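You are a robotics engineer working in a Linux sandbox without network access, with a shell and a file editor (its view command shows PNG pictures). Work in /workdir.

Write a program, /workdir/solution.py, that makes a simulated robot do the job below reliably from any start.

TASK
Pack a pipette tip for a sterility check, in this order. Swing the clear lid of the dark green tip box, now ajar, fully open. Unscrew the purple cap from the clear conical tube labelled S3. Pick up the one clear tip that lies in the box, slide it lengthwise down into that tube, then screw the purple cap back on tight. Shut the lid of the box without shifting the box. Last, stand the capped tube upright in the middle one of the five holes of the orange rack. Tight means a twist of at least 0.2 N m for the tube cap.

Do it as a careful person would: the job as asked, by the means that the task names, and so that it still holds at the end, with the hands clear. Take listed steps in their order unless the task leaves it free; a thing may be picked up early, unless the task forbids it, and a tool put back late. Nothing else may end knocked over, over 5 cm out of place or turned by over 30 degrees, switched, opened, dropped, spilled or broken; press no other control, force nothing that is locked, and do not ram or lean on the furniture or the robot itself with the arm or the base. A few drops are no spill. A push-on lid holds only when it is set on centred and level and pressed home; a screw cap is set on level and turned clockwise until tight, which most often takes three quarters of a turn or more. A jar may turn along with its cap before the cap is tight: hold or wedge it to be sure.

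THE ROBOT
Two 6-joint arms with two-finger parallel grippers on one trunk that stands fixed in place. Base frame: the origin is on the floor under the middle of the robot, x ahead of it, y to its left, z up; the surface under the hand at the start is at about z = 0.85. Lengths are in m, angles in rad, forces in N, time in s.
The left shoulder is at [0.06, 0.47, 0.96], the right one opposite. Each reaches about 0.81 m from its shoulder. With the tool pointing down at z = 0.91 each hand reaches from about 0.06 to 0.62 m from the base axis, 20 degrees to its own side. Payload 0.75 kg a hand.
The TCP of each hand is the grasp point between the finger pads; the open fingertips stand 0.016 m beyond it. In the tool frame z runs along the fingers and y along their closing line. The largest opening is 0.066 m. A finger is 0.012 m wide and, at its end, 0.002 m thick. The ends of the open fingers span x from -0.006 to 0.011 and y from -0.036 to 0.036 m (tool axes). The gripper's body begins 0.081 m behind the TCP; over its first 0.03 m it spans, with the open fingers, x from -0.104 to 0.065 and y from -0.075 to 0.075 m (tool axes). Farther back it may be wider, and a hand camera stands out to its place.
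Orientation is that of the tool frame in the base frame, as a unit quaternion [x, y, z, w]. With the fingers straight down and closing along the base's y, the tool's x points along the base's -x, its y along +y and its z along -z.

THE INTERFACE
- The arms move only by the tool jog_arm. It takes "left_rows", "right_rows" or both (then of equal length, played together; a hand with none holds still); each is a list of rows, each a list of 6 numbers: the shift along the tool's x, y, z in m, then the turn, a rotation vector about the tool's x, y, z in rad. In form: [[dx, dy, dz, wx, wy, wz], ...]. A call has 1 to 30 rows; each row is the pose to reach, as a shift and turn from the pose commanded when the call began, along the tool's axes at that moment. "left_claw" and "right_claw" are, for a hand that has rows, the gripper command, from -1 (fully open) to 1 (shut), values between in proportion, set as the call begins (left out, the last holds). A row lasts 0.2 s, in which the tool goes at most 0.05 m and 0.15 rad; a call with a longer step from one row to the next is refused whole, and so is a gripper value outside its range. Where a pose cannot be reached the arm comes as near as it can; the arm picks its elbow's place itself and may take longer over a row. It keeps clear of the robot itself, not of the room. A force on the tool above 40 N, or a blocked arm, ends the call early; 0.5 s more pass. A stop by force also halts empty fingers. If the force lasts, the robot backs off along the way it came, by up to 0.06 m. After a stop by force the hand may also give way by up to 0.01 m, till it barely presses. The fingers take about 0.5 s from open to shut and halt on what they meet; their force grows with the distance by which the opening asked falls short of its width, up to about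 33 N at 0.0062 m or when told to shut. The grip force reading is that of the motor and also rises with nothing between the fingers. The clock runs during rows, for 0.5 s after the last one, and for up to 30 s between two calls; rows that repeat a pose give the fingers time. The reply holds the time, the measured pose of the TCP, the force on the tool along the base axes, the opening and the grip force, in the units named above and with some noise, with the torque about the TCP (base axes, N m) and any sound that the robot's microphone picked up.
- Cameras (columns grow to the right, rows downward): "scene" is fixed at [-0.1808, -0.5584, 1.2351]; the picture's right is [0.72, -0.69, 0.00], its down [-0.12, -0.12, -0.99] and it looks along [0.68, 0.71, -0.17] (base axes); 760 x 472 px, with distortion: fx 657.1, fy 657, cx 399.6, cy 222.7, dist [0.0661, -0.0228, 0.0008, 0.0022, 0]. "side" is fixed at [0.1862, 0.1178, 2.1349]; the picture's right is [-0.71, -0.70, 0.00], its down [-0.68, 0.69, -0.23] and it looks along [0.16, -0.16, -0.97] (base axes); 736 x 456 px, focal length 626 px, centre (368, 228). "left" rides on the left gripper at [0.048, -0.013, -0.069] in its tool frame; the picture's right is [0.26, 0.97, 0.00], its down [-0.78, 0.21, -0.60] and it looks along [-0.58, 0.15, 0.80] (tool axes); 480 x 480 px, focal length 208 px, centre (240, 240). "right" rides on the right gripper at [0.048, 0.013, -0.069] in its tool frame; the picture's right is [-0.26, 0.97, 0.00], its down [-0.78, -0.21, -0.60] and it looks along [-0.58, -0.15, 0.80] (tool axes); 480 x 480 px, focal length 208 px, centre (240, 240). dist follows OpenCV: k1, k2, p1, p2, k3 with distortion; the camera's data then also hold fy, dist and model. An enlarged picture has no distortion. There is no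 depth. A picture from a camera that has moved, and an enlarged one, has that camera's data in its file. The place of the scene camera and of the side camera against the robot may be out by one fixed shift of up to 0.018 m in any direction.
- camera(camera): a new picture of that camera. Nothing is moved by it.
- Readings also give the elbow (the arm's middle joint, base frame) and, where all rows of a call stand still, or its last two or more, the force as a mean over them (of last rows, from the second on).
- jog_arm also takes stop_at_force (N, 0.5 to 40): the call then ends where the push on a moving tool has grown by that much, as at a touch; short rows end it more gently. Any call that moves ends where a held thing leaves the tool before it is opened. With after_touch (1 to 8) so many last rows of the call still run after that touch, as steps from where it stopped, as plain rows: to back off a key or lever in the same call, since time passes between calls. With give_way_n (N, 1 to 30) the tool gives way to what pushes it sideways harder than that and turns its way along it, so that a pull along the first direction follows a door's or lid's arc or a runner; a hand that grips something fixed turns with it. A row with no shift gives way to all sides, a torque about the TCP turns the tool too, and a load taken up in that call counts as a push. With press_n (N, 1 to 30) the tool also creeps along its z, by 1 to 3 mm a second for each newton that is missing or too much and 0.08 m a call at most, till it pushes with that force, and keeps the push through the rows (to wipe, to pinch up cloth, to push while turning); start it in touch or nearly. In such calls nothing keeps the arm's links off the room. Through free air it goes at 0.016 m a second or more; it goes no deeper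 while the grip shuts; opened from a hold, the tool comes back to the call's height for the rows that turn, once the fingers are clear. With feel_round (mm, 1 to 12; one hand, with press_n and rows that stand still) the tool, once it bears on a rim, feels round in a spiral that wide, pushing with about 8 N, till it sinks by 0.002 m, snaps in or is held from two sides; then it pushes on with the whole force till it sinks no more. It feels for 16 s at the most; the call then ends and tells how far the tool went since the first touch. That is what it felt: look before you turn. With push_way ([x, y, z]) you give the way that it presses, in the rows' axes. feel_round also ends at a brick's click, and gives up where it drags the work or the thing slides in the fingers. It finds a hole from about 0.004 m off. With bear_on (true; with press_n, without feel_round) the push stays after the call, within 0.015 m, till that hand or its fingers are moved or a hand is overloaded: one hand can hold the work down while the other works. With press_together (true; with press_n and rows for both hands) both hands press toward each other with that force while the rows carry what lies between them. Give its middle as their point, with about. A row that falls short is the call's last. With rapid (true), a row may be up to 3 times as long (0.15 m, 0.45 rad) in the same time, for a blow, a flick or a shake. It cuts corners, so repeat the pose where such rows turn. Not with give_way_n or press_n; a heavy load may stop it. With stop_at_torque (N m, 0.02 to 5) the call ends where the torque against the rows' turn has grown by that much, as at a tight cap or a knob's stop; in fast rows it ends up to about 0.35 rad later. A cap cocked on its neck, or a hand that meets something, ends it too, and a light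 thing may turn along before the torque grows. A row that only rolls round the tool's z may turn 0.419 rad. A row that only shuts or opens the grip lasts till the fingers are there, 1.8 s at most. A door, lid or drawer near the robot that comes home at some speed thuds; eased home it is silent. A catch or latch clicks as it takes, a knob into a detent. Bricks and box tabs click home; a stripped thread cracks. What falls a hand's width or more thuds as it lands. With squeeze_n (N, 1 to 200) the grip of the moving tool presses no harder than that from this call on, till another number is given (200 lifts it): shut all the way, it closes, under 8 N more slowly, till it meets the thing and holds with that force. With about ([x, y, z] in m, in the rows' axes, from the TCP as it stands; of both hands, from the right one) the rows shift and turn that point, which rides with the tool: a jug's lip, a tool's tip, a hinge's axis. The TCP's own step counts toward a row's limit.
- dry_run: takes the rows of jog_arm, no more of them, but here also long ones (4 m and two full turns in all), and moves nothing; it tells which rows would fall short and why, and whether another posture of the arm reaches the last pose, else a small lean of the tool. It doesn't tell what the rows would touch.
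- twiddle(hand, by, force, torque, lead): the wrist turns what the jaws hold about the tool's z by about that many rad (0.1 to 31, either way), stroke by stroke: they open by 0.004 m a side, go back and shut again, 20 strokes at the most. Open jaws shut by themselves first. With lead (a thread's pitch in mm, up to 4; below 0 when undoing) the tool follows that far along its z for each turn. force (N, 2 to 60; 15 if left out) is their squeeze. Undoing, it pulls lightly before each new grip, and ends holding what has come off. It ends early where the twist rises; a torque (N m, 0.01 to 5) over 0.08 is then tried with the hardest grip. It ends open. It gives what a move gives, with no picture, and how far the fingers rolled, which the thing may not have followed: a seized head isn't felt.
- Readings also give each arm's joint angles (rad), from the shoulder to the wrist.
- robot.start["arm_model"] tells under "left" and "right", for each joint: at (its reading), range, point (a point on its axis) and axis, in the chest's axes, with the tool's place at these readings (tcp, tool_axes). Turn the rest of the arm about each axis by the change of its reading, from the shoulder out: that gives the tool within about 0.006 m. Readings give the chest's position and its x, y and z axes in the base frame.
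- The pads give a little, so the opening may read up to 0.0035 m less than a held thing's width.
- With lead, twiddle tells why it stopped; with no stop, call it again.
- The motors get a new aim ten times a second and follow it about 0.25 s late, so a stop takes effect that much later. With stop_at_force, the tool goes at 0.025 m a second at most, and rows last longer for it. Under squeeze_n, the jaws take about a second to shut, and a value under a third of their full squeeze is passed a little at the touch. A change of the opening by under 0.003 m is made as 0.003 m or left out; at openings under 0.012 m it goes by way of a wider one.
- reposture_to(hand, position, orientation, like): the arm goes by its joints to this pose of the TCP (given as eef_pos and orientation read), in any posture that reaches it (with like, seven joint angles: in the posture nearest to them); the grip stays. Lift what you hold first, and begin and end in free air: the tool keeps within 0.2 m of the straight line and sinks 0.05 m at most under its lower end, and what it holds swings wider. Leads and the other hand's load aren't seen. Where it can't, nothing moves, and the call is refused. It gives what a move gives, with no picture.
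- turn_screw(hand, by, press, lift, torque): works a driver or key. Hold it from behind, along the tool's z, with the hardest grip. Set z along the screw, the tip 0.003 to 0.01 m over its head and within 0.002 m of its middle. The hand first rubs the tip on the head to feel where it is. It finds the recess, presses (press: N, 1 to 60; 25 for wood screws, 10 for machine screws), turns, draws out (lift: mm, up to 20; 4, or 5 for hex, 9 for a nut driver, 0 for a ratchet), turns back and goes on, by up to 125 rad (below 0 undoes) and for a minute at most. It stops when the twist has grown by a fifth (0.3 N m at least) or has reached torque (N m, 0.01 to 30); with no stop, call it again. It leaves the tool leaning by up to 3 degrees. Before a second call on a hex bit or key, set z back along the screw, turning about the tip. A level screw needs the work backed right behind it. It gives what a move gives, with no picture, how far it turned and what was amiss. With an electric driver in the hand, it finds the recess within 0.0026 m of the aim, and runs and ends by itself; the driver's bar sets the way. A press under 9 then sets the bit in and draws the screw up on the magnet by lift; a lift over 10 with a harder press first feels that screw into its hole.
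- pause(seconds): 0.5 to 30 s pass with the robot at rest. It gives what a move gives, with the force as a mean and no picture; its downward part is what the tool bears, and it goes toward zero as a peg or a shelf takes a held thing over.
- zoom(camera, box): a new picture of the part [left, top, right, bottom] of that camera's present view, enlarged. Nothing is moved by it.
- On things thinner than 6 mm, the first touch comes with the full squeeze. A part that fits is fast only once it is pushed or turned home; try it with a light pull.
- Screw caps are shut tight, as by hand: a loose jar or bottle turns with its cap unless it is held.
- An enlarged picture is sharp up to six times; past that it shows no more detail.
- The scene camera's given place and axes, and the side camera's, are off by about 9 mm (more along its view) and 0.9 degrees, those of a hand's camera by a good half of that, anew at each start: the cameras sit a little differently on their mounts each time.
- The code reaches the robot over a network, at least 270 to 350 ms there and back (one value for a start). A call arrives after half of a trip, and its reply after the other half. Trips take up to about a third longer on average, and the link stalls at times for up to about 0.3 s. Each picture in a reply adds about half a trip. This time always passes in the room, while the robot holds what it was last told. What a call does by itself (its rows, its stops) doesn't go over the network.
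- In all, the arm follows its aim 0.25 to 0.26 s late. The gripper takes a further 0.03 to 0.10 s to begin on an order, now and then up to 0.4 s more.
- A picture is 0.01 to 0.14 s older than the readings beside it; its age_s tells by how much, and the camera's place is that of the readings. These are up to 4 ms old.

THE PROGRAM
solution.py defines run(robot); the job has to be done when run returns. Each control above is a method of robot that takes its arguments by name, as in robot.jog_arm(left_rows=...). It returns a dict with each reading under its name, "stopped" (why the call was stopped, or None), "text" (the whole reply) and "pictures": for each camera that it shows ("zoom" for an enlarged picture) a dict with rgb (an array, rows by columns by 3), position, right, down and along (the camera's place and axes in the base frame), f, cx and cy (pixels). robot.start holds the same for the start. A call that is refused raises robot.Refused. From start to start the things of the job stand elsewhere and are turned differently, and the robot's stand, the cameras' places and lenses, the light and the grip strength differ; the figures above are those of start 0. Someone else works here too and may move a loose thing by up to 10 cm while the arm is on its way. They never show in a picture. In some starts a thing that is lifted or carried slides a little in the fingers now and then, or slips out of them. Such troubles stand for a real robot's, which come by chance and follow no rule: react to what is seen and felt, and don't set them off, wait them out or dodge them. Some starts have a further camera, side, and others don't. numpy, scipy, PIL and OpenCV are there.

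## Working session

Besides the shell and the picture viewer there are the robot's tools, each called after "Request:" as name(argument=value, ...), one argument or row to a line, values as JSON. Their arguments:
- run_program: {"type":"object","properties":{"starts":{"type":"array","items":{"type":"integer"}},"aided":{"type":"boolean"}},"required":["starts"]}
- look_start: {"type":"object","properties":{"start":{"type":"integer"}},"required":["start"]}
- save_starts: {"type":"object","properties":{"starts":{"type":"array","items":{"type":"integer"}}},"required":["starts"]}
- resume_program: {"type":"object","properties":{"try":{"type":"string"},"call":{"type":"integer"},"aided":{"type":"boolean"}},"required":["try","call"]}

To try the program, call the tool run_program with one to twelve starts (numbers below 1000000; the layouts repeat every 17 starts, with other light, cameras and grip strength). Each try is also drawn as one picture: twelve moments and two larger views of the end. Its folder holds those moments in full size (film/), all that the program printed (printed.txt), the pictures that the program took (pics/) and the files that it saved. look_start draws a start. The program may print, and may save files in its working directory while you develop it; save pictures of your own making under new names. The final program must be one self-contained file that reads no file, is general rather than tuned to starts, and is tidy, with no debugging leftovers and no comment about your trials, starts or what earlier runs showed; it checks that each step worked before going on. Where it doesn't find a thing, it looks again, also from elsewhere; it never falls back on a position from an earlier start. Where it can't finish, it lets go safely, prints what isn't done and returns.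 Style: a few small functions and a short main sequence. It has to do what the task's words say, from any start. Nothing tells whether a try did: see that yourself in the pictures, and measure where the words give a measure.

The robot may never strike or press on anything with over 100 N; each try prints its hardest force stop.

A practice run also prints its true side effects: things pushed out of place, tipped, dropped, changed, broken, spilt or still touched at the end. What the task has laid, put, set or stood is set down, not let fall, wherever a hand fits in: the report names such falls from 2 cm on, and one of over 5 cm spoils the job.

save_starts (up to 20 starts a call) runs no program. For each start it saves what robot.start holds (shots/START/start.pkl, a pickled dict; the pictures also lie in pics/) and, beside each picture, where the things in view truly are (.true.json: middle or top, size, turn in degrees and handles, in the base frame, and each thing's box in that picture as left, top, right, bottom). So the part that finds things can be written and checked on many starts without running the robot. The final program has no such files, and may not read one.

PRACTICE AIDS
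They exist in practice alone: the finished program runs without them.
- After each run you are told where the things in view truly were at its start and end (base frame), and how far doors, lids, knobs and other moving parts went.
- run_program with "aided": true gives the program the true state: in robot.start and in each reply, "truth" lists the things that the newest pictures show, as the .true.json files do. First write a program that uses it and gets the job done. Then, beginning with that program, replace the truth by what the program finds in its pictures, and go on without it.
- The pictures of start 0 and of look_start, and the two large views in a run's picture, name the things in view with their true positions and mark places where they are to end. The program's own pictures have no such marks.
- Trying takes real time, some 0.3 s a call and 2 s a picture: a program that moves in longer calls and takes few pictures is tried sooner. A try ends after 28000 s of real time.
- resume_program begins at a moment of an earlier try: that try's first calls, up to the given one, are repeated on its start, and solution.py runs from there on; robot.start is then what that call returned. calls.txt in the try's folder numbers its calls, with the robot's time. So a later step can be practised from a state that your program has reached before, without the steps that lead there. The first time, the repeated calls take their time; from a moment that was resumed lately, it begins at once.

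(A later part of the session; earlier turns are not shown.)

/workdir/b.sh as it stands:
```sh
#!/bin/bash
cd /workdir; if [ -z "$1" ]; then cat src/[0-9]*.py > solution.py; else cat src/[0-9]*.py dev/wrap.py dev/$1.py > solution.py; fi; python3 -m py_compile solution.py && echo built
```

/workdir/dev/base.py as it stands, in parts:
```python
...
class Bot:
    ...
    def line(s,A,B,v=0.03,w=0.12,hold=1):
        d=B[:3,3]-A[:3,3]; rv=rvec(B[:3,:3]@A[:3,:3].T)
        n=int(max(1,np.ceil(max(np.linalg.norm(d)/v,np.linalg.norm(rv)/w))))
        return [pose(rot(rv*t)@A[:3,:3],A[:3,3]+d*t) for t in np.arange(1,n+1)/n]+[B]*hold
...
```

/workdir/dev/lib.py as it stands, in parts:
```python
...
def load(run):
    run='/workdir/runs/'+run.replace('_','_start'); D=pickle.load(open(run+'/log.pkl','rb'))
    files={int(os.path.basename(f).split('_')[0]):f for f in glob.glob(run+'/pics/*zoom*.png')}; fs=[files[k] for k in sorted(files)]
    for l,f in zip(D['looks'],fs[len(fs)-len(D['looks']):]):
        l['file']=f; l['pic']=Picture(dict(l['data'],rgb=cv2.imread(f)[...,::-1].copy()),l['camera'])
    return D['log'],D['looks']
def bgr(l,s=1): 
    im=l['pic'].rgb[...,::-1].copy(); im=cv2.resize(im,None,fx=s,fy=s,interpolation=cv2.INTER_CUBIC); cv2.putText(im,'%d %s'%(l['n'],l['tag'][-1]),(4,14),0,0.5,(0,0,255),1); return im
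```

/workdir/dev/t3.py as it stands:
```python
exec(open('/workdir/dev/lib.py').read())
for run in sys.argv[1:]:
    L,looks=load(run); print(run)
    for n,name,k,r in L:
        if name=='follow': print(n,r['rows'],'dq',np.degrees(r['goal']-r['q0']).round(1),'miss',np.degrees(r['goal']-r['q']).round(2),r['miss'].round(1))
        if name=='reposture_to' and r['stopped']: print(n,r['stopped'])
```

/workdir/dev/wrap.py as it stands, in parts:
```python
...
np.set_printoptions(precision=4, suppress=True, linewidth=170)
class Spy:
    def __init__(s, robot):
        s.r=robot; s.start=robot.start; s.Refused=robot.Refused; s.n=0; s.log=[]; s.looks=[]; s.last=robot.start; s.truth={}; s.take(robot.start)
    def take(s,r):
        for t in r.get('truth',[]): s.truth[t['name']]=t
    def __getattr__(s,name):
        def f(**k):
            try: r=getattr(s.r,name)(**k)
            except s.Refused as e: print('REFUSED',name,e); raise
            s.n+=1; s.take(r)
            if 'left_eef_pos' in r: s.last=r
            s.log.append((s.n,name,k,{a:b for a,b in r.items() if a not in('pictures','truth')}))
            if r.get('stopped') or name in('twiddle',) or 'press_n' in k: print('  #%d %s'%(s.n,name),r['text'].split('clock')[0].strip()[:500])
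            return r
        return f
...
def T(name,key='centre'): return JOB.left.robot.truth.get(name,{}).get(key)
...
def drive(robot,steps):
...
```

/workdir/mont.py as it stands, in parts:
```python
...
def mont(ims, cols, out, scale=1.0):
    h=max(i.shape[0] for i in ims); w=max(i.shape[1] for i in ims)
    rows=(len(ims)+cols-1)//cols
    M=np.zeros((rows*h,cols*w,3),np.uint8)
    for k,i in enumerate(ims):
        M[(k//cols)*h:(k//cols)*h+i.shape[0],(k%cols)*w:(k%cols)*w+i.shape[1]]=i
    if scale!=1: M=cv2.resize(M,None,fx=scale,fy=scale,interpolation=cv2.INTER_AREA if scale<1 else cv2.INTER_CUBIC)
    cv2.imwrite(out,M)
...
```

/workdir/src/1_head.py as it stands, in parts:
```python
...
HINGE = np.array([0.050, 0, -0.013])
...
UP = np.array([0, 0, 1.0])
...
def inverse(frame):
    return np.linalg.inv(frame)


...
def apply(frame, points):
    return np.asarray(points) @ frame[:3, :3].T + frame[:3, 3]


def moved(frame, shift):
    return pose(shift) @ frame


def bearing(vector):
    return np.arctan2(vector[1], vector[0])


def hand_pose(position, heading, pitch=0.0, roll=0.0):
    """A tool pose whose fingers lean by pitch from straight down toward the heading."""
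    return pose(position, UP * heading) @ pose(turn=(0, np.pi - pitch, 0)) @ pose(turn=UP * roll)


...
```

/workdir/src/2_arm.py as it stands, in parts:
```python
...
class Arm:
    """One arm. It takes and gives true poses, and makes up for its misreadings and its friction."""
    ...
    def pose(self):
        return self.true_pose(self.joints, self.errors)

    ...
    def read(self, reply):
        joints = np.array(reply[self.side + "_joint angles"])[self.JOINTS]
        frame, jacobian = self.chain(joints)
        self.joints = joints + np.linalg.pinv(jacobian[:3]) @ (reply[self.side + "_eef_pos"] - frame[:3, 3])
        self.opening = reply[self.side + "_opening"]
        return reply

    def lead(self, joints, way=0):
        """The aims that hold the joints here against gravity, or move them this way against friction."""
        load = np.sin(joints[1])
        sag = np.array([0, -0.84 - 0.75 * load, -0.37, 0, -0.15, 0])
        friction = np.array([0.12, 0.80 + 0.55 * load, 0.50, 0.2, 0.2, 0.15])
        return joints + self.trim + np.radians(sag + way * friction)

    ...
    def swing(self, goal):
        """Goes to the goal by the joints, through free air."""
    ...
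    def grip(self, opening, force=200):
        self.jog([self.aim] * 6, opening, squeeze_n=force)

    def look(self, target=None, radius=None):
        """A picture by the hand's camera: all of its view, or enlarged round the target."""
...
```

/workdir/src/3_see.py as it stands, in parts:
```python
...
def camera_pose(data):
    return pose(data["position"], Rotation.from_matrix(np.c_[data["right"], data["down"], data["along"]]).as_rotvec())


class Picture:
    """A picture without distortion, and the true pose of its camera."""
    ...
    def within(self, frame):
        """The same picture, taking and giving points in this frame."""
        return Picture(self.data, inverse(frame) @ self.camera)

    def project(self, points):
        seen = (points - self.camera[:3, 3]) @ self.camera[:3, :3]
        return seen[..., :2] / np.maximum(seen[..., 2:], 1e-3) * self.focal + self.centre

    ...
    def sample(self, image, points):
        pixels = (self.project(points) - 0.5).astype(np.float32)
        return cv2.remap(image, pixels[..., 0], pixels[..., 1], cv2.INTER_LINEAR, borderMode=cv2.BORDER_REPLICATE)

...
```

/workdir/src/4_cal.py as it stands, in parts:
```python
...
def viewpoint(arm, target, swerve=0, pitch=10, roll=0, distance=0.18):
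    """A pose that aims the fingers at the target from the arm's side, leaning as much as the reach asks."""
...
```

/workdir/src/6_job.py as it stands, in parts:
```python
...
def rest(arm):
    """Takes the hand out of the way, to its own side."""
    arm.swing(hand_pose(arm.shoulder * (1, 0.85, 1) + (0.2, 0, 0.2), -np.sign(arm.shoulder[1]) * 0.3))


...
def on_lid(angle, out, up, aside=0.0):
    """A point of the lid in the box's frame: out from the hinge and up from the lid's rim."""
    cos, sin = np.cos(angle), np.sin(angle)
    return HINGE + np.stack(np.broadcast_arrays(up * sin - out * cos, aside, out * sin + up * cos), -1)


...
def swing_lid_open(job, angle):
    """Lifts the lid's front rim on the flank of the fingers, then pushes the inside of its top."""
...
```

```bash
cd /workdir && python3 dev/t3.py 008_4
```

```text
008_4
5 4 dq [-0.1  0.   9.3  0.1 -9.3 -0. ] miss [-0.02 -0.06 -0.2   0.01  0.07 -0.02] [-0.4 -0.4 -1.6]
6 1 dq [-0.  -0.1 -0.2  0.   0.1 -0. ] miss [-0.07 -0.05  0.13 -0.01  0.05 -0.02] [-0.1  0.9  0.3]
7 1 dq [-0.1 -0.   0.1 -0.   0.  -0. ] miss [ 0.04 -0.06 -0.24 -0.01 -0.01 -0.02] [-0.3 -1.  -1.8]
9 4 dq [ 0.  -0.4 -9.3 -0.   9.4 -0. ] miss [-0.01  0.07  0.02  0.08  0.12 -0.02] [0.4 0.2 0.7]
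10 1 dq [-0.   0.1  0.   0.1  0.1 -0. ] miss [ 0.03  0.09  0.01 -0.01  0.04 -0.02] [ 0.2 -0.1  0.8]
11 1 dq [ 0.   0.1  0.  -0.   0.  -0. ] miss [ 0.07  0.07  0.03  0.   -0.04 -0.02] [ 0.4 -0.4  0.7]
13 2 dq [-2.   2.6 -3.8  0.1  1.3 -2.1] miss [ 0.03  0.06 -0.07 -0.04 -0.   -0.03] [-0.1 -0.3  0.1]
14 1 dq [ 0.   0.1 -0.1 -0.  -0.  -0. ] miss [ 0.01  0.06 -0.05 -0.05  0.24 -0.03] [0.3 0.5 0.3]
15 1 dq [ 0.   0.1 -0.1 -0.   0.2 -0. ] miss [-0.03  0.01  0.15  0.27 -0.27 -0.03] [ 0.3 -0.8  0.9]
17 4 dq [-0.   0.1  9.7  0.3 -9.8 -0. ] miss [-0.04 -0.26  0.33 -0.19 -0.15 -0.05] [-0.3  1.3 -0.4]
18 1 dq [-0.  -0.3  0.3 -0.2 -0.2 -0. ] miss [-0.05 -0.19  0.01  0.09  0.19 -0.05] [ 0.4  0.7 -1.5]
19 1 dq [-0.  -0.2  0.   0.1  0.2 -0. ] miss [-0.03 -0.18  0.02 -0.02  0.19 -0.05] [ 0.2  0.9 -1.3]
21 3 dq [ 4.9 -2.8  4.1 -0.3 -1.2  4.9] miss [ 0.17  0.11 -0.4  -0.16  0.09  0.19] [-0.  -1.6 -1.2]
22 1 dq [ 0.2  0.1 -0.4 -0.2  0.1  0.2] miss [-0.08  0.12 -0.09  0.14 -0.23  0.02] [-0.7 -1.   0.5]
23 1 dq [-0.1  0.1 -0.1  0.1 -0.2  0. ] miss [-0.12  0.1  -0.07  0.01  0.02  0.02] [-0.9  0.2  0.4]
25 3 dq [-2.1 -5.6  2.7  0.1  3.1 -2. ] miss [ 0.1  -0.28  0.37 -0.03 -0.09  0.11] [ 1.3  0.8 -0.2]
26 1 dq [ 0.1 -0.3  0.4 -0.  -0.1  0.1] miss [ 0.07 -0.16 -0.04 -0.16  0.3   0.11] [ 0.6  0.9 -1.4]
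27 1 dq [ 0.1 -0.2 -0.  -0.2  0.3  0.1] miss [-0.12 -0.   -0.01  0.15  0.04 -0.01] [-0.3  0.3 -0.1]
34 4 dq [  0.    6.2   3.9  -0.4 -10.3   0.2] miss [-0.3   0.17 -0.2  -0.76 -0.06  0.45] [-1.2 -0.4 -0.2]
35 1 dq [-0.3  0.2 -0.2 -0.8 -0.1  0.5] miss [ 0.18 -0.13 -0.    0.46 -0.26 -0.35] [ 0.5 -0.1 -2. ]
36 1 dq [ 0.2 -0.1 -0.   0.5 -0.3 -0.4] miss [-0.11 -0.01 -0.02 -0.42  0.16  0.34] [-0.  -0.1  0.3]
38 4 dq [-0.1 -6.4 -4.  -0.3 10.6  0.1] miss [ 0.01 -0.45  0.06 -0.27  0.23  0.43] [ 1.2  0.7 -2.7]
39 1 dq [ 0.  -0.5  0.1 -0.3  0.2  0.4] miss [-0.03 -0.42  0.07  0.71  0.22 -0.65] [-0.7  1.9 -2.4]
40 1 dq [-0.  -0.4  0.1  0.7  0.2 -0.7] miss [ 0.13 -0.05  0.05  0.19 -0.17 -0.37] [ 0.8 -0.2 -0.6]
42 2 dq [-3.   1.9 -2.2 -5.6  0.1  4.5] miss [-0.02  0.48  0.01 -0.51 -0.34  0.64] [-0.  -1.4  3.2]
43 1 dq [-0.   0.5  0.  -0.5 -0.3  0.6] miss [-0.01  0.17  0.05  0.53 -0.15 -0.34] [-1.   0.3  1.3]
44 1 dq [-0.   0.2  0.   0.5 -0.2 -0.3] miss [ 0.   -0.02  0.04 -0.56  0.42  0.46] [ 0.9 -0.4  1.7]
46 4 dq [-0.   6.2  3.9  0.5 -9.7 -0.9] miss [ 0.16 -0.03 -0.08  0.76  0.15 -0.45] [-0.5 -0.  -0.4]
47 1 dq [ 0.2 -0.  -0.1  0.8  0.1 -0.5] miss [-0.01  0.03 -0.03 -0.32 -0.24 -0.06] [ 0.5 -0.5 -0.7]
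48 1 dq [-0.   0.  -0.  -0.3 -0.2 -0.1] miss [-0.02  0.04 -0.04  0.37  0.04 -0.17] [-1.   0.4  0.1]
50 3 dq [ 7.4 -1.9  2.7 11.4 -0.8 -8.3] miss [ 0.04 -0.14  0.13 -0.21  0.17  0.21] [1.1 0.1 0.3]
51 1 dq [ 0.  -0.1  0.1 -0.2  0.2  0.2] miss [-0.03 -0.16  0.12  0.32  0.14 -0.31] [-0.5  1.1 -0. ]
52 1 dq [-0.  -0.2  0.1  0.3  0.1 -0.3] miss [-0.03 -0.11  0.05 -0.63 -0.02  0.38] [ 1.2 -0.4 -0.8]
54 3 dq [-3.1 -8.6  3.1 -4.8  5.6  3.2] miss [-0.25 -0.05 -0.1  -0.6  -0.05  0.72] [-0.8  0.2 -1.4]
55 1 dq [-0.3 -0.  -0.1 -0.6 -0.   0.7] miss [ 0.35 -0.02 -0.06  0.94 -0.06 -0.88] [ 0.7 -0.6 -0.8]
56 1 dq [ 0.4 -0.  -0.1  0.9 -0.1 -0.9] miss [ 0.35 -0.   -0.04  0.83 -0.17 -0.71] [ 0.9 -0.7 -0.9]
63 4 dq [-0.1  4.5  4.1 -1.6 -8.7  1.4] miss [ 0.17 -0.01  0.06 -0.15 -0.22  0.28] [ 1.8  0.8 -0.4]
64 1 dq [ 0.2 -0.   0.1 -0.2 -0.2  0.3] miss [ 0.12 -0.01  0.02  0.54  0.3  -0.29] [0.4 0.  1.1]
65 1 dq [ 0.1 -0.   0.   0.5  0.3 -0.3] miss [-0.04 -0.01  0.02  0.02 -0.04 -0.29] [-0.4 -0.3 -0.1]
67 4 dq [-0.1 -4.6 -4.1  0.7  8.6 -1.1] miss [-0.05 -0.48 -0.11 -0.47 -0.06  0.41] [ 0.4 -0.7 -6.1]
68 1 dq [-0.  -0.5 -0.1 -0.5 -0.1  0.4] miss [-0.06 -0.29  0.05  0.97  0.3  -0.9 ] [-1.1 -1.6 -1.5]
69 1 dq [-0.1 -0.3  0.   1.   0.3 -0.9] miss [-0.    0.05  0.06  0.17 -0.08 -0.27] [-0.2 -0.1  0.8]
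71 2 dq [-2.6  1.7 -2.3 -7.6  0.7  6.8] miss [-0.1   0.52 -0.28 -0.59 -0.23  0.68] [-1.3  1.6  2.4]
72 1 dq [-0.1  0.5 -0.3 -0.6 -0.2  0.7] miss [ 0.    0.21 -0.21  0.22 -0.07 -0.13] [-0.7  0.8  0.2]
73 1 dq [ 0.   0.2 -0.2  0.2 -0.1 -0.1] miss [ 0.   -0.05  0.11  0.22 -0.06 -0.13] [-0.  -0.4  0.2]
75 4 dq [ 0.   4.4  4.3  1.8 -8.7 -1.8] miss [ 0.05  0.35 -0.1  -0.11  0.05  0.01] [0.2 1.1 3. ]
76 1 dq [ 0.1  0.3 -0.1 -0.1  0.   0. ] miss [ 0.05 -0.2   0.12 -0.22 -0.22  0.18] [ 1.1 -0.1 -1.9]
77 1 dq [ 0.  -0.2  0.1 -0.2 -0.2  0.2] miss [-0.03 -0.17  0.13 -0.79 -0.04  0.58] [ 1.2 -0.1 -0.9]
79 3 dq [ 4.5 -4.4  6.7  8.4 -2.4 -7. ] miss [ 0.05 -0.36 -0.22  0.06  0.38  0.06] [ 0.4  0.3 -4. ]
80 1 dq [ 0.  -0.4 -0.2  0.1  0.4  0.1] miss [-0.14 -0.05 -0.02 -0.15 -0.01 -0.17] [-1.  -0.5 -0.7]
81 1 dq [-0.1 -0.1 -0.  -0.1 -0.  -0.2] miss [-0.11 -0.05  0.02 -0.04 -0.01  0.17] [-0.9 -0.6 -0.3]
83 3 dq [ 1.7  1.4 -8.9  6.3  7.2 -5.9] miss [ 0.11  0.43 -0.26 -0.06  0.1   0.07] [0.5 2.  2.7]
84 1 dq [ 0.1  0.4 -0.3 -0.1  0.1  0.1] miss [-0.01 -0.07  0.23  0.04 -0.05 -0.05] [ 0.1 -0.8  1. ]
85 1 dq [-0.  -0.1  0.2  0.  -0.1 -0. ] miss [-0.01 -0.09  0.24  0.15  0.23 -0.04] [ 0.2 -0.9  1.9]
92 4 dq [-0.1  0.3  8.5  0.1 -9.1 -0. ] miss [-0.06  0.1  -0.18  0.01  0.06 -0.22] [-0.8  0.  -0.2]
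93 1 dq [-0.1  0.1 -0.2  0.   0.1 -0.2] miss [-0.08 -0.02 -0.13  0.29  0.02 -0.22] [-0.2  0.4 -1. ]
94 1 dq [-0.1 -0.  -0.1  0.3  0.  -0.2] miss [ 0.03 -0.03  0.04 -0.4   0.06  0.3 ] [-0.3 -0.9  0.1]
96 4 dq [ 0.  -0.7 -8.6 -0.4  9.3  0.3] miss [ 0.06 -0.63  0.36 -0.19 -0.04  0.28] [ 1.5 -1.4 -3.4]
97 1 dq [ 0.1 -0.6  0.4 -0.2 -0.   0.3] miss [ 0.08 -0.15 -0.3   0.22  0.19 -0.12] [ 0.9  1.1 -3.1]
98 1 dq [ 0.1 -0.1 -0.3  0.2  0.2 -0.1] miss [ 0.04 -0.03 -0.02 -0.25  0.    0.28] [-0.3 -0.3 -0.4]
100 2 dq [-1.7  3.2 -4.7  0.5  1.4 -1.6] miss [-0.06  0.62 -0.31  0.04  0.1  -0.12] [-1.6  0.8  3.8]
101 1 dq [-0.1  0.6 -0.3  0.   0.1 -0.1] miss [ 0.07 -0.02  0.41 -0.05 -0.35  0.11] [0.4 0.3 2. ]
102 1 dq [ 0.1 -0.   0.4 -0.  -0.4  0.1] miss [ 0.08 -0.02  0.42 -0.05 -0.34  0.11] [0.5 0.3 2.1]
104 4 dq [ 0.1  0.4  9.4 -0.  -9.7  0. ] miss [-0.11  0.13 -0.34  0.18  0.32 -0.09] [-0.6 -0.1 -0.6]
105 1 dq [-0.1  0.1 -0.3  0.2  0.3 -0.1] miss [-0.04  0.   -0.03  0.2  -0.07 -0.37] [-0.1  0.4 -0.3]
106 1 dq [-0.   0.  -0.   0.2 -0.1 -0.4] miss [-0.05  0.06 -0.08 -0.03  0.39  0.2 ] [ 0.3 -1.   0.6]
108 3 dq [ 2.6 -7.  10.2 -1.4 -2.8  3.3] miss [ 0.12 -0.32 -0.13 -0.28 -0.01  0.15] [-0.1  0.4 -3.7]
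109 1 dq [ 0.1 -0.3 -0.1 -0.3 -0.   0.2] miss [-0.16 -0.22  0.09  0.47 -0.01 -0.48] [ 0.4 -0.4 -1.3]
110 1 dq [-0.2 -0.2  0.1  0.5 -0.  -0.5] miss [-0.12 -0.09  0.05 -0.15 -0.12 -0.19] [-1.1 -1.  -0.6]
112 3 dq [  2.8   3.4 -10.7  -1.5   7.2   2.9] miss [ 0.1   0.66 -0.41  0.03  0.09 -0.04] [-0.7  2.2  3.3]
113 1 dq [ 0.1  0.7 -0.4  0.   0.1 -0. ] miss [ 0.07  0.14 -0.07 -0.12  0.09  0.13] [0.1 0.3 0.9]
114 1 dq [ 0.1  0.1 -0.1 -0.1  0.1  0.1] miss [-0.05 -0.36  0.48  0.03 -0.25  0.07] [ 0.7 -1.2 -0.4]
```

```bash
cd /workdir && sed -i 's/0.80 + 0.55 \* load, 0.50/0.95 + 0.55 * load, 0.43/' src/2_arm.py && python3 - <<'E'
s=open('/workdir/dev/wrap.py').read()
s=s.replace("""{a:b for a,b in r.items() if a not in('pictures','truth')}))""","""dict({a:b for a,b in r.items() if a not in('pictures','truth')},truth={t['name']:t for t in r.get('truth',[]) if t['name'] in MAIN})))""")
s=s.replace("class Spy:","MAIN=('tip box','tip box lid','sample tube','tube cap','fresh pipette tip','tube rack')\nclass Spy:")
open('/workdir/dev/wrap.py','w').write(s)
E
cat > dev/x3.py <<'E'
def t_geo(job):
    a=job.right; S=a.robot; sc=S.start['pictures']['scene']; C=camera_pose(sc); P=np.array([0.2,-0.22,1.08]); out=[]
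    h=bearing(P-C[:3,3])
    for roll,op in((0,0.066),(0,0),(90,0),(90,0.066)):
        a.swing(hand_pose(P,h,0,radians(roll))); a.grip(op)
        u=Picture(sc,C).project(P+UP*0.09); box=np.r_[u-150,u+150].astype(int).tolist()
        d=S.zoom(camera='scene',box=box)['pictures']['zoom']; out.append((d,a.pose,a.opening))
    pickle.dump(out,open('geo.pkl','wb'))
def t_open(job):
    a=job.right; B=job.box[:3,3]
    a.swing(viewpoint(a,B,-30,35,0)); a.look(B,0.11)
    f=Arm.follow
    def slow(self,poses,**k):
        for i in range(0,len(poses),3):
            f(self,poses[i:i+3],**k); t=self.robot.truth
            print(apply(inverse(job.box)@self.pose,(0,0,0.016)).round(3),t['tip box lid']['now'],t['tip box']['centre'],t['tip box']['yaw'])
    Arm.follow=slow
    swing_lid_open(job,radians(29.8))
    Arm.follow=f
def t_rack(job):
    rest(job.right)
    a=job.left; R=job.box[:3,3]+(0.043,0.26,-0.035)
    a.swing(viewpoint(a,R,0,10,0,0.22)); a.look(); a.look(R,0.14); a.look(R,0.07)
    C=np.array(T('tube cap'))
    a.swing(viewpoint(a,C,0,10,0,0.14)); a.look(C,0.04)
    rest(a)
def run(robot): drive(robot,[t_geo,survey,t_open,t_rack])
E
./b.sh x3
```

```text
built
```

Request:
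run_program(
  starts=[0],
  aided=true,
)

```text
start 0: the program ran to its end; ended at 168 s after 108 calls; force stops 0; side effects: none; picture: runs/009_start0/film.png
truly, at the start (base frame, m): tip box lid middle [0.437, -0.15, 0.972], turned to 29.8 degrees (shut 0.0, open 115.0); sample tube middle [0.369, -0.018, 0.906], turned -96.0 degrees; fresh pipette tip middle [0.399, -0.194, 0.943], turned 8.0 degrees; tube rack hole 3 top [0.463, 0.11, 0.854], turned -90.0 degrees; tube cap middle [0.369, -0.018, 0.96], turned -96.0 degrees; tip box middle [0.42, -0.15, 0.895], turned -90.0 degrees; tube rack middle [0.463, 0.11, 0.877], turned -90.0 degrees; sample pot cap middle [0.569, -0.096, 0.901], turned -90.0 degrees; sample pot middle [0.569, -0.096, 0.877], turned -90.0 degrees; glass vial middle [0.62, 0.086, 0.943], turned -99.0 degrees; glass vial middle [0.62, 0.07, 0.943], turned -62.0 degrees; glass vial middle [0.62, 0.102, 0.943], turned -86.0 degrees; glass vial middle [0.62, 0.054, 0.943], turned -75.0 degrees; glass vial middle [0.62, 0.118, 0.943], turned -73.0 degrees; glass vial middle [0.62, 0.037, 0.943], turned -88.0 degrees; glass vial middle [0.62, 0.135, 0.943], turned -110.0 degrees
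truly, at the end (base frame, m): tip box lid middle [0.512, -0.148, 0.966], turned to 111.3 degrees (shut 0.0, open 115.0); sample tube middle [0.369, -0.018, 0.906], turned -96.0 degrees; fresh pipette tip middle [0.402, -0.195, 0.943], turned 9.0 degrees; tube rack hole 3 top [0.463, 0.11, 0.854], turned -90.0 degrees; pipette plunger middle [0.59, -0.45, 1.096], slid to -0.0 (shut 0.0, open 0.014); hand pipette middle [0.59, -0.45, 0.985], turned -90.0 degrees; tip box middle [0.422, -0.15, 0.895], turned -88.0 degrees; pipette stand middle [0.59, -0.45, 0.959], turned -90.0 degrees; tube cap middle [0.369, -0.018, 0.96], turned -96.0 degrees
truly, parts that move: tip box lid turns from 0 (shut) to 115 (open) degrees: 29.8 at the start, 29.8 to 111.3 on the way, 111.3 at the end; pipette plunger slides from 0 (shut) to 14 (open) mm: -0 at the start, -0 to -0 on the way, -0 at the end
== t_geo: call 17 t=23 lid 29.8 box [0.42, -0.15, 0.895] -90.0 tube [0.369, -0.018, 0.906] 0 cap [0.369, -0.018, 0.96] tip [0.399, -0.194, 0.943]
  cal right [ 0.   0.1  0.   0.2 -0.1  0.4] [-0.   0.  -0.  -0.5 -7.3  0.6] [-0.4  0.2  0.2] box [ 0.4196 -0.1499  0.9397] 0.3 misfit [0.2 0.3 0.4 0.6 0.3 0.5]
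  cal left [-0.3  0.   0.1 -0.2  0.8 -1.2] [-1.  -1.2  1.2  2.4  2.7 -4. ] [0.3 0.4 0.3] box [ 0.4196 -0.1499  0.9397] 0.3 misfit [0.2 0.2 0.2 0.2 0.2 0.1]
== survey: call 67 t=101 lid 29.8 box [0.42, -0.15, 0.895] -90.0 tube [0.369, -0.018, 0.906] 0 cap [0.369, -0.018, 0.96] tip [0.399, -0.194, 0.943]
[-0.063 -0.032  0.062] 29.8 [0.42, -0.15, 0.895] -90.0
[-0.062 -0.033  0.048] 29.8 [0.42, -0.15, 0.895] -90.0
[-0.041 -0.033  0.026] 29.8 [0.42, -0.15, 0.895] -90.0
[-0.033 -0.033  0.021] 29.8 [0.42, -0.15, 0.895] -90.0
[-0.024 -0.034  0.033] 37.9 [0.421, -0.15, 0.895] -89.0
[-0.016 -0.032  0.046] 46.4 [0.421, -0.15, 0.895] -89.0
[-0.004 -0.033  0.051] 53.1 [0.422, -0.151, 0.895] -89.0
[ 0.009 -0.034  0.06 ] 62.3 [0.422, -0.151, 0.895] -89.0
[ 0.024 -0.032  0.06 ] 70.5 [0.422, -0.151, 0.895] -89.0
[ 0.042 -0.033  0.057] 80.0 [0.422, -0.151, 0.895] -89.0
[ 0.06  -0.033  0.055] 89.2 [0.422, -0.151, 0.895] -89.0
[ 0.075 -0.033  0.05 ] 96.8 [0.422, -0.151, 0.895] -89.0
[ 0.085 -0.034  0.046] 102.2 [0.422, -0.151, 0.895] -89.0
[ 0.094 -0.033  0.039] 106.4 [0.422, -0.151, 0.895] -89.0
[ 0.1   -0.032  0.029] 110.8 [0.422, -0.15, 0.895] -88.0
[ 0.102 -0.033  0.031] 111.2 [0.422, -0.15, 0.895] -88.0
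[ 0.071 -0.033  0.06 ] 111.3 [0.422, -0.15, 0.895] -88.0
[ 0.047 -0.032  0.075] 111.3 [0.422, -0.15, 0.895] -88.0
[ 0.047 -0.032  0.11 ] 111.3 [0.422, -0.15, 0.895] -88.0
[ 0.048 -0.033  0.135] 111.3 [0.422, -0.15, 0.895] -88.0
== t_open: call 95 t=153 lid 111.3 box [0.422, -0.15, 0.895] -88.0 tube [0.369, -0.018, 0.906] 0 cap [0.369, -0.018, 0.96] tip [0.402, -0.195, 0.943]
== t_rack: call 108 t=168 lid 111.3 box [0.422, -0.15, 0.895] -88.0 tube [0.369, -0.018, 0.906] 0 cap [0.369, -0.018, 0.96] tip [0.402, -0.195, 0.943]
```

```bash
cd /workdir && cat > dev/t5.py <<'E'
exec(open('/workdir/dev/lib.py').read())
ims=[]
for d,T,op in pickle.load(open('runs/009_start0/geo.pkl','rb')):
    p=Picture(d,camera_pose(d)).within(T); k=len(ims); ys,zs=np.meshgrid(np.arange(-0.13,0.13,0.0004),np.arange(-0.24,0.04,0.0004))
    P=np.stack([0*ys,ys,zs] if k<2 else [ys,0*ys,zs],-1); im=p.sample(p.rgb,P)[...,::-1]; im=(255*(im/255.)**0.55).astype(np.uint8).copy()
    for v in range(-12,13,2): x=int((v/100+0.13)/0.0004); cv2.line(im,(x,0),(x,700),(0,0,255) if v==0 else (0,200,0),1); cv2.putText(im,str(v),(x+2,12),0,0.4,(0,0,255))
    for v in range(-22,4,2): y=int((v/100+0.24)/0.0004); cv2.line(im,(0,y),(650,y),(0,0,255) if v==0 else (0,200,0),1); cv2.putText(im,str(v),(2,y-2),0,0.4,(0,0,255))
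    ims.append(im); print(p.camera[:3,3])
mont(ims,2,'v/a.png')
E
python3 dev/t5.py
```

```text
[ 0.5093 -0.0007 -0.1577]
[ 0.5091 -0.0004 -0.1551]
[-0.0008 -0.5094 -0.1563]
[-0.0005 -0.5093 -0.1569]
```

View /workdir/v/a.png

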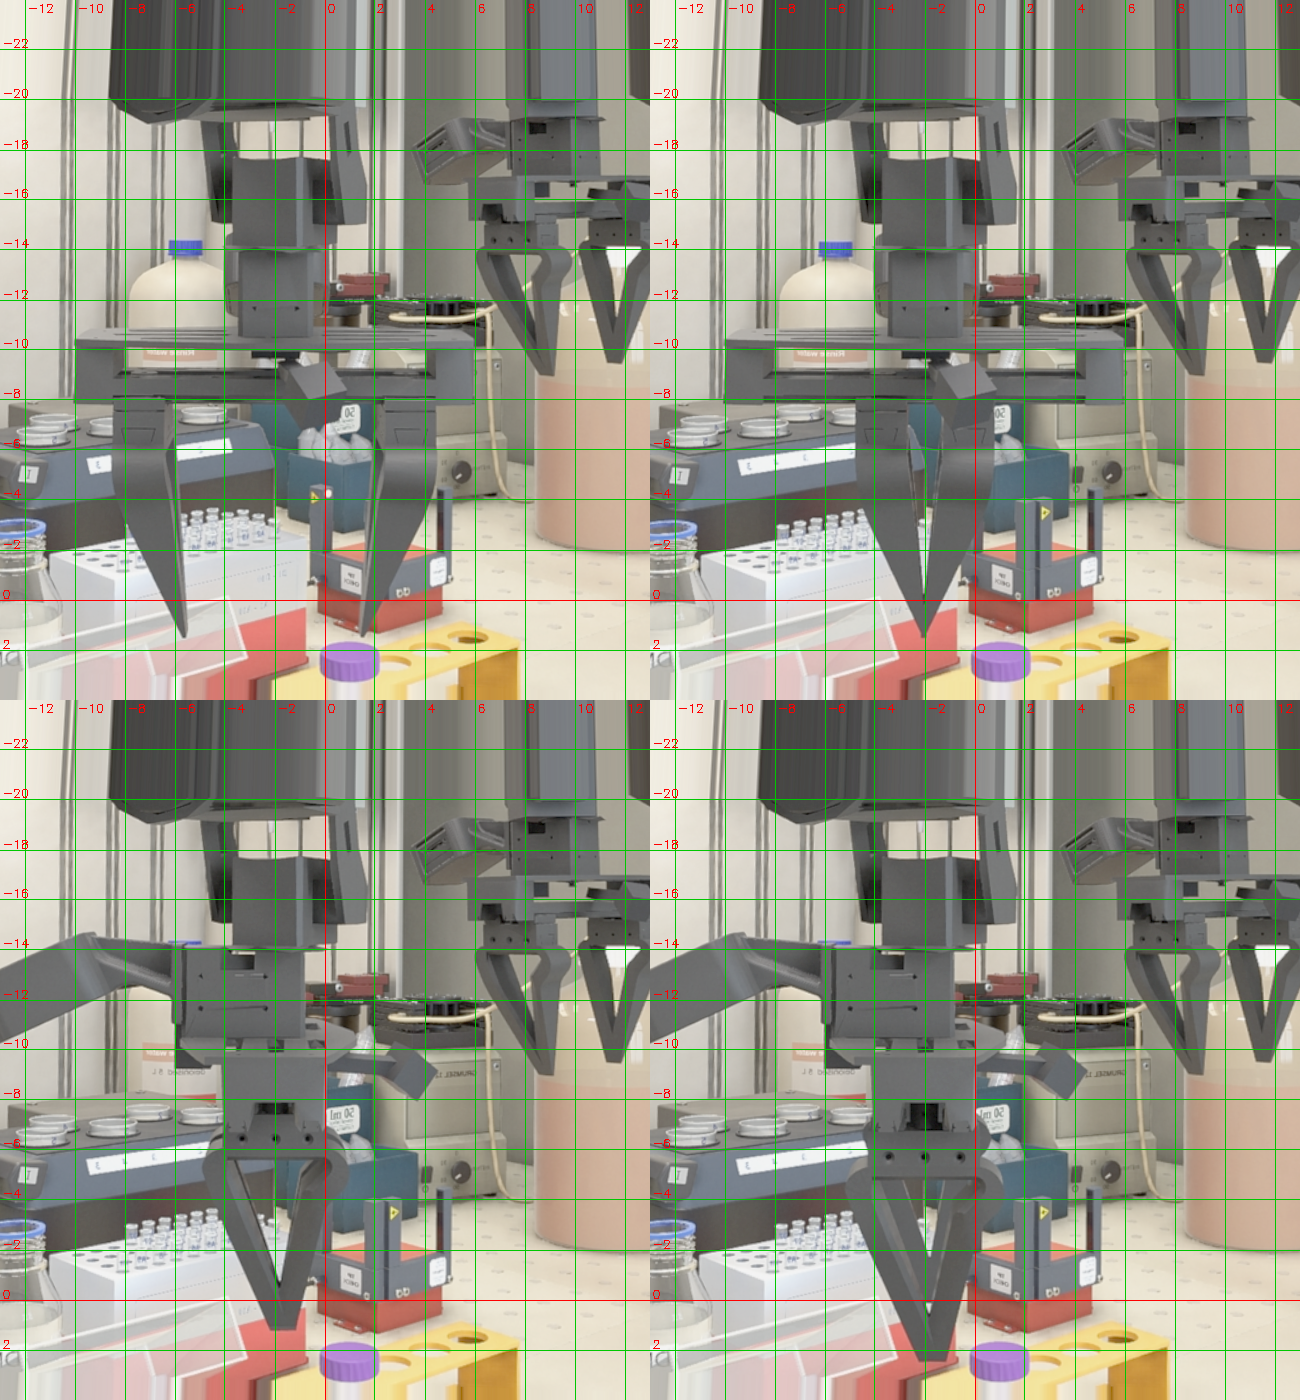

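```bash
cd /workdir && cat >> dev/lib.py <<'E'
def hand_cloud(op,d=0.0015):
    P=[]
    for s in np.arange(0,0.097,d):
        hx=min(0.006+0.35*s,0.028) if s<0.078 else 0.022; cx=0.003*max(0,1-s/0.06); t=min(0.002+0.43*s,0.027); i=0.07*s
        xs=np.arange(-hx,hx+1e-4,d)+cx; ys=np.arange(i,t+1e-4,d)
        for sg in(-1,1):
            for y in(i,t): P+=[(x,sg*(op/2+y),0.016-s) for x in xs]
            for x in(xs[0],cx+hx): P+=[(x,sg*(op/2+y),0.016-s) for y in ys]
    def box(lo,hi): 
        g=np.stack(np.meshgrid(*[np.linspace(a,b,int((b-a)/0.004)+2) for a,b in zip(lo,hi)]),-1).reshape(-1,3); return list(g[((g==lo)|(g==hi)).any(1)])
    P+=box((-0.022,-0.075,-0.1),(0.022,0.075,-0.08))+box((-0.04,-0.075,-0.106),(0.04,0.075,-0.098))+box((0.04,-0.027,-0.102),(0.066,0.027,-0.078))+box((-0.125,-0.025,-0.146),(-0.04,0.025,-0.1))+box((-0.04,-0.025,-0.22),(0.02,0.025,-0.1))
    return np.array(P)
def sdbox(P,lo,hi):
    q=np.maximum(np.array(lo)-P,P-np.array(hi)); return np.linalg.norm(np.maximum(q,0),axis=-1)+np.minimum(q.max(-1),0)
def in_lid(P,a):
    r=P-HINGE; return np.c_[-r[:,0]*np.cos(a)+r[:,2]*np.sin(a),r[:,1],r[:,0]*np.sin(a)+r[:,2]*np.cos(a)]
E
cat > dev/t6.py <<'E'
exec(open('/workdir/dev/lib.py').read())
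H=hand_cloud(0); r=radians; S=np.array([0.06,-0.47,0.96])
for h,p,y,u in((80,60,-0.05,0.085),(65,60,-0.05,0.085),(55,65,-0.05,0.085),(80,70,-0.05,0.085),(60,70,-0.052,0.085),(50,70,-0.052,0.085),(80,45,-0.05,0.085)):
    o=''
    for a in(115,100,80,60,40,20,0):
        for w in np.arange(0.03,0.09,0.001):
            Tt=hand_pose(on_lid(r(a),u,w,y),r(h),r(p))@pose((-0.003,0,-0.016)); L=in_lid(apply(Tt,H),r(a)); d=sdbox(L,(0,-0.0645,0),(0.098,0.0645,0.032))
            if d.min()>0: break
        k=d.argmin(); o+=' %d:%2d(u%2d s%2d)'%(a,round((w-0.032)*1000),L[k,0]*1000,(0.016-H[k,2])*1000)
        if a==115: E=hand_pose(on_lid(r(a),u,w+0.012,y),r(h),r(p))@pose((-0.003,0,-0.016)); clear=min(sdbox(in_lid(apply(moved(E,UP*z),H),r(a)),(0,-0.0645,0),(0.098,0.0645,0.032)).min() for z in np.arange(0,0.08,0.005))
    W=apply(E,(0,0,-0.2)); print(h,p,o,'descent %.0f'%(clear*1000),'reach',[round(float(np.linalg.norm(W+B-S)),3) for B in((0.42,-0.15,0.94),(0.47,-0.15,0.94),(0.52,-0.05,0.94))],apply(E,(0,0,0.016)).round(3),'low',apply(Tt,H)[:,2].min().round(3))
# opening
H=hand_cloud(0.034)
walls=[((0.096,-0.0645,0),(0.098,0.0645,0.032)),((0,-0.0645,0.03),(0.098,0.0645,0.032)),((0.098,-0.012,-0.013),(0.1,0.012,0.005))]
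for p in(45,60):
    z=np.array([np.sin(r(p)),0,-np.cos(r(p))])
    for a in(30,50,70):
        Tt=hand_pose(on_lid(r(a),0.097,0)+z*0.012,0,r(p))@pose((0.0075,0,-0.016)); print(p,a,[round(sdbox(in_lid(apply(Tt,H),r(a)),*w).min()*1000,1) for w in walls],apply(Tt,H)[:,2].min().round(3),apply(Tt,(0.009,0,0.016)).round(3))
    for a in(85,100,115):
      for u in(0.065,0.075):
        Tt=hand_pose(on_lid(r(a),u,0.03),0,r(p))@pose((0.003,0,-0.016)); print(p,a,u,[round(sdbox(in_lid(apply(Tt,H),r(a)),*w).min()*1000,1) for w in walls],np.linalg.norm(apply(Tt,(0,0,-0.2))+(0.52,-0.05,0.94)-S).round(3))
E
python3 dev/t6.py; cat > dev/t7.py <<'E'
exec(open('/workdir/dev/lib.py').read())
ims=[]
for run,ns in(('007_4',range(65,82)),('007_14',range(77,94))):
    L,looks=load(run); ims+=[bgr(l) for l in looks if l['n'] in ns]
L,looks=load('009_0'); ims+=[bgr(l) for l in looks[-4:]]
mont(ims,4,'v/a.png')
E
python3 dev/t7.py
```

```text
80 60  115:24(u97 s25) 100:16(u97 s21) 80:11(u94 s18) 60:10(u88 s13) 40: 8(u90 s12) 20: 6(u85 s 0) 0: 6(u85 s 0) descent 9 reach [0.499, 0.547, 0.618] [ 0.148 -0.049  0.038] low 0.017
65 60  115:33(u97 s33) 100:25(u98 s28) 80:18(u95 s22) 60:15(u92 s16) 40:12(u98 s18) 20: 7(u96 s12) 0: 6(u86 s 0) descent 6 reach [0.465, 0.513, 0.587] [ 0.156 -0.049  0.034] low 0.017
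55 65  115:43(u97 s40) 100:33(u96 s34) 80:26(u97 s28) 60:22(u97 s24) 40:15(u98 s18) 20: 9(u98 s13) 0: 6(u86 s 0) descent 5 reach [0.44, 0.487, 0.564] [ 0.165 -0.049  0.03 ] low 0.008
80 70  115:22(u97 s22) 100:16(u97 s21) 80:12(u85 s15) 60:12(u86 s13) 40:11(u90 s13) 20: 8(u92 s12) 0: 6(u85 s 0) descent 8 reach [0.485, 0.534, 0.603] [ 0.146 -0.049  0.039] low -0.002
60 70  115:32(u96 s30) 100:25(u97 s27) 80:20(u94 s22) 60:18(u90 s18) 40:15(u95 s16) 20:10(u97 s15) 0: 6(u86 s 0) descent 5 reach [0.433, 0.481, 0.556] [ 0.155 -0.051  0.035] low -0.002
50 70  115:46(u98 s42) 100:35(u96 s34) 80:28(u94 s28) 60:25(u94 s24) 40:17(u98 s19) 20:10(u98 s13) 0: 6(u86 s 0) descent 4 reach [0.422, 0.469, 0.548] [ 0.168 -0.051  0.029] low -0.002
80 45  115:24(u97 s27) 100:16(u97 s21) 80:11(u97 s19) 60: 8(u92 s13) 40: 5(u84 s 0) 20: 5(u86 s 0) 0: 5(u85 s 0) descent 8 reach [0.525, 0.571, 0.645] [ 0.148 -0.048  0.037] low 0.02
45 30 [np.float64(-0.3), np.float64(23.2), np.float64(5.7)] 0.015 [-0.037  0.     0.015]
45 50 [np.float64(-0.3), np.float64(28.2), np.float64(5.9)] 0.041 [-0.016  0.     0.041]
45 70 [np.float64(-0.3), np.float64(29.0), np.float64(5.9)] 0.058 [0.014 0.    0.058]
45 85 0.065 [np.float64(-1.0), np.float64(0.0), np.float64(7.9)] 0.595
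45 85 0.075 [np.float64(-1.0), np.float64(0.0), np.float64(7.4)] 0.598
45 100 0.065 [np.float64(-0.7), np.float64(0.0), np.float64(7.7)] 0.604
45 100 0.075 [np.float64(-1.0), np.float64(-0.0), np.float64(7.3)] 0.608
45 115 0.065 [np.float64(3.2), np.float64(-0.0), np.float64(8.2)] 0.609
45 115 0.075 [np.float64(-0.9), np.float64(0.0), np.float64(7.2)] 0.615
60 30 [np.float64(-0.3), np.float64(27.2), np.float64(5.9)] 0.013 [-0.032  0.     0.015]
60 50 [np.float64(-0.3), np.float64(29.7), np.float64(5.9)] 0.039 [-0.01   0.     0.041]
60 70 [np.float64(-0.2), np.float64(25.7), np.float64(5.9)] 0.055 [0.019 0.    0.058]
60 85 0.065 [np.float64(-0.7), np.float64(0.0), np.float64(7.7)] 0.562
60 85 0.075 [np.float64(-1.0), np.float64(0.0), np.float64(7.3)] 0.564
60 100 0.065 [np.float64(3.2), np.float64(0.0), np.float64(8.2)] 0.57
60 100 0.075 [np.float64(-0.9), np.float64(0.0), np.float64(7.2)] 0.573
60 115 0.065 [np.float64(14.1), np.float64(-0.0), np.float64(13.2)] 0.576
60 115 0.075 [np.float64(5.3), np.float64(0.0), np.float64(8.2)] 0.581
```

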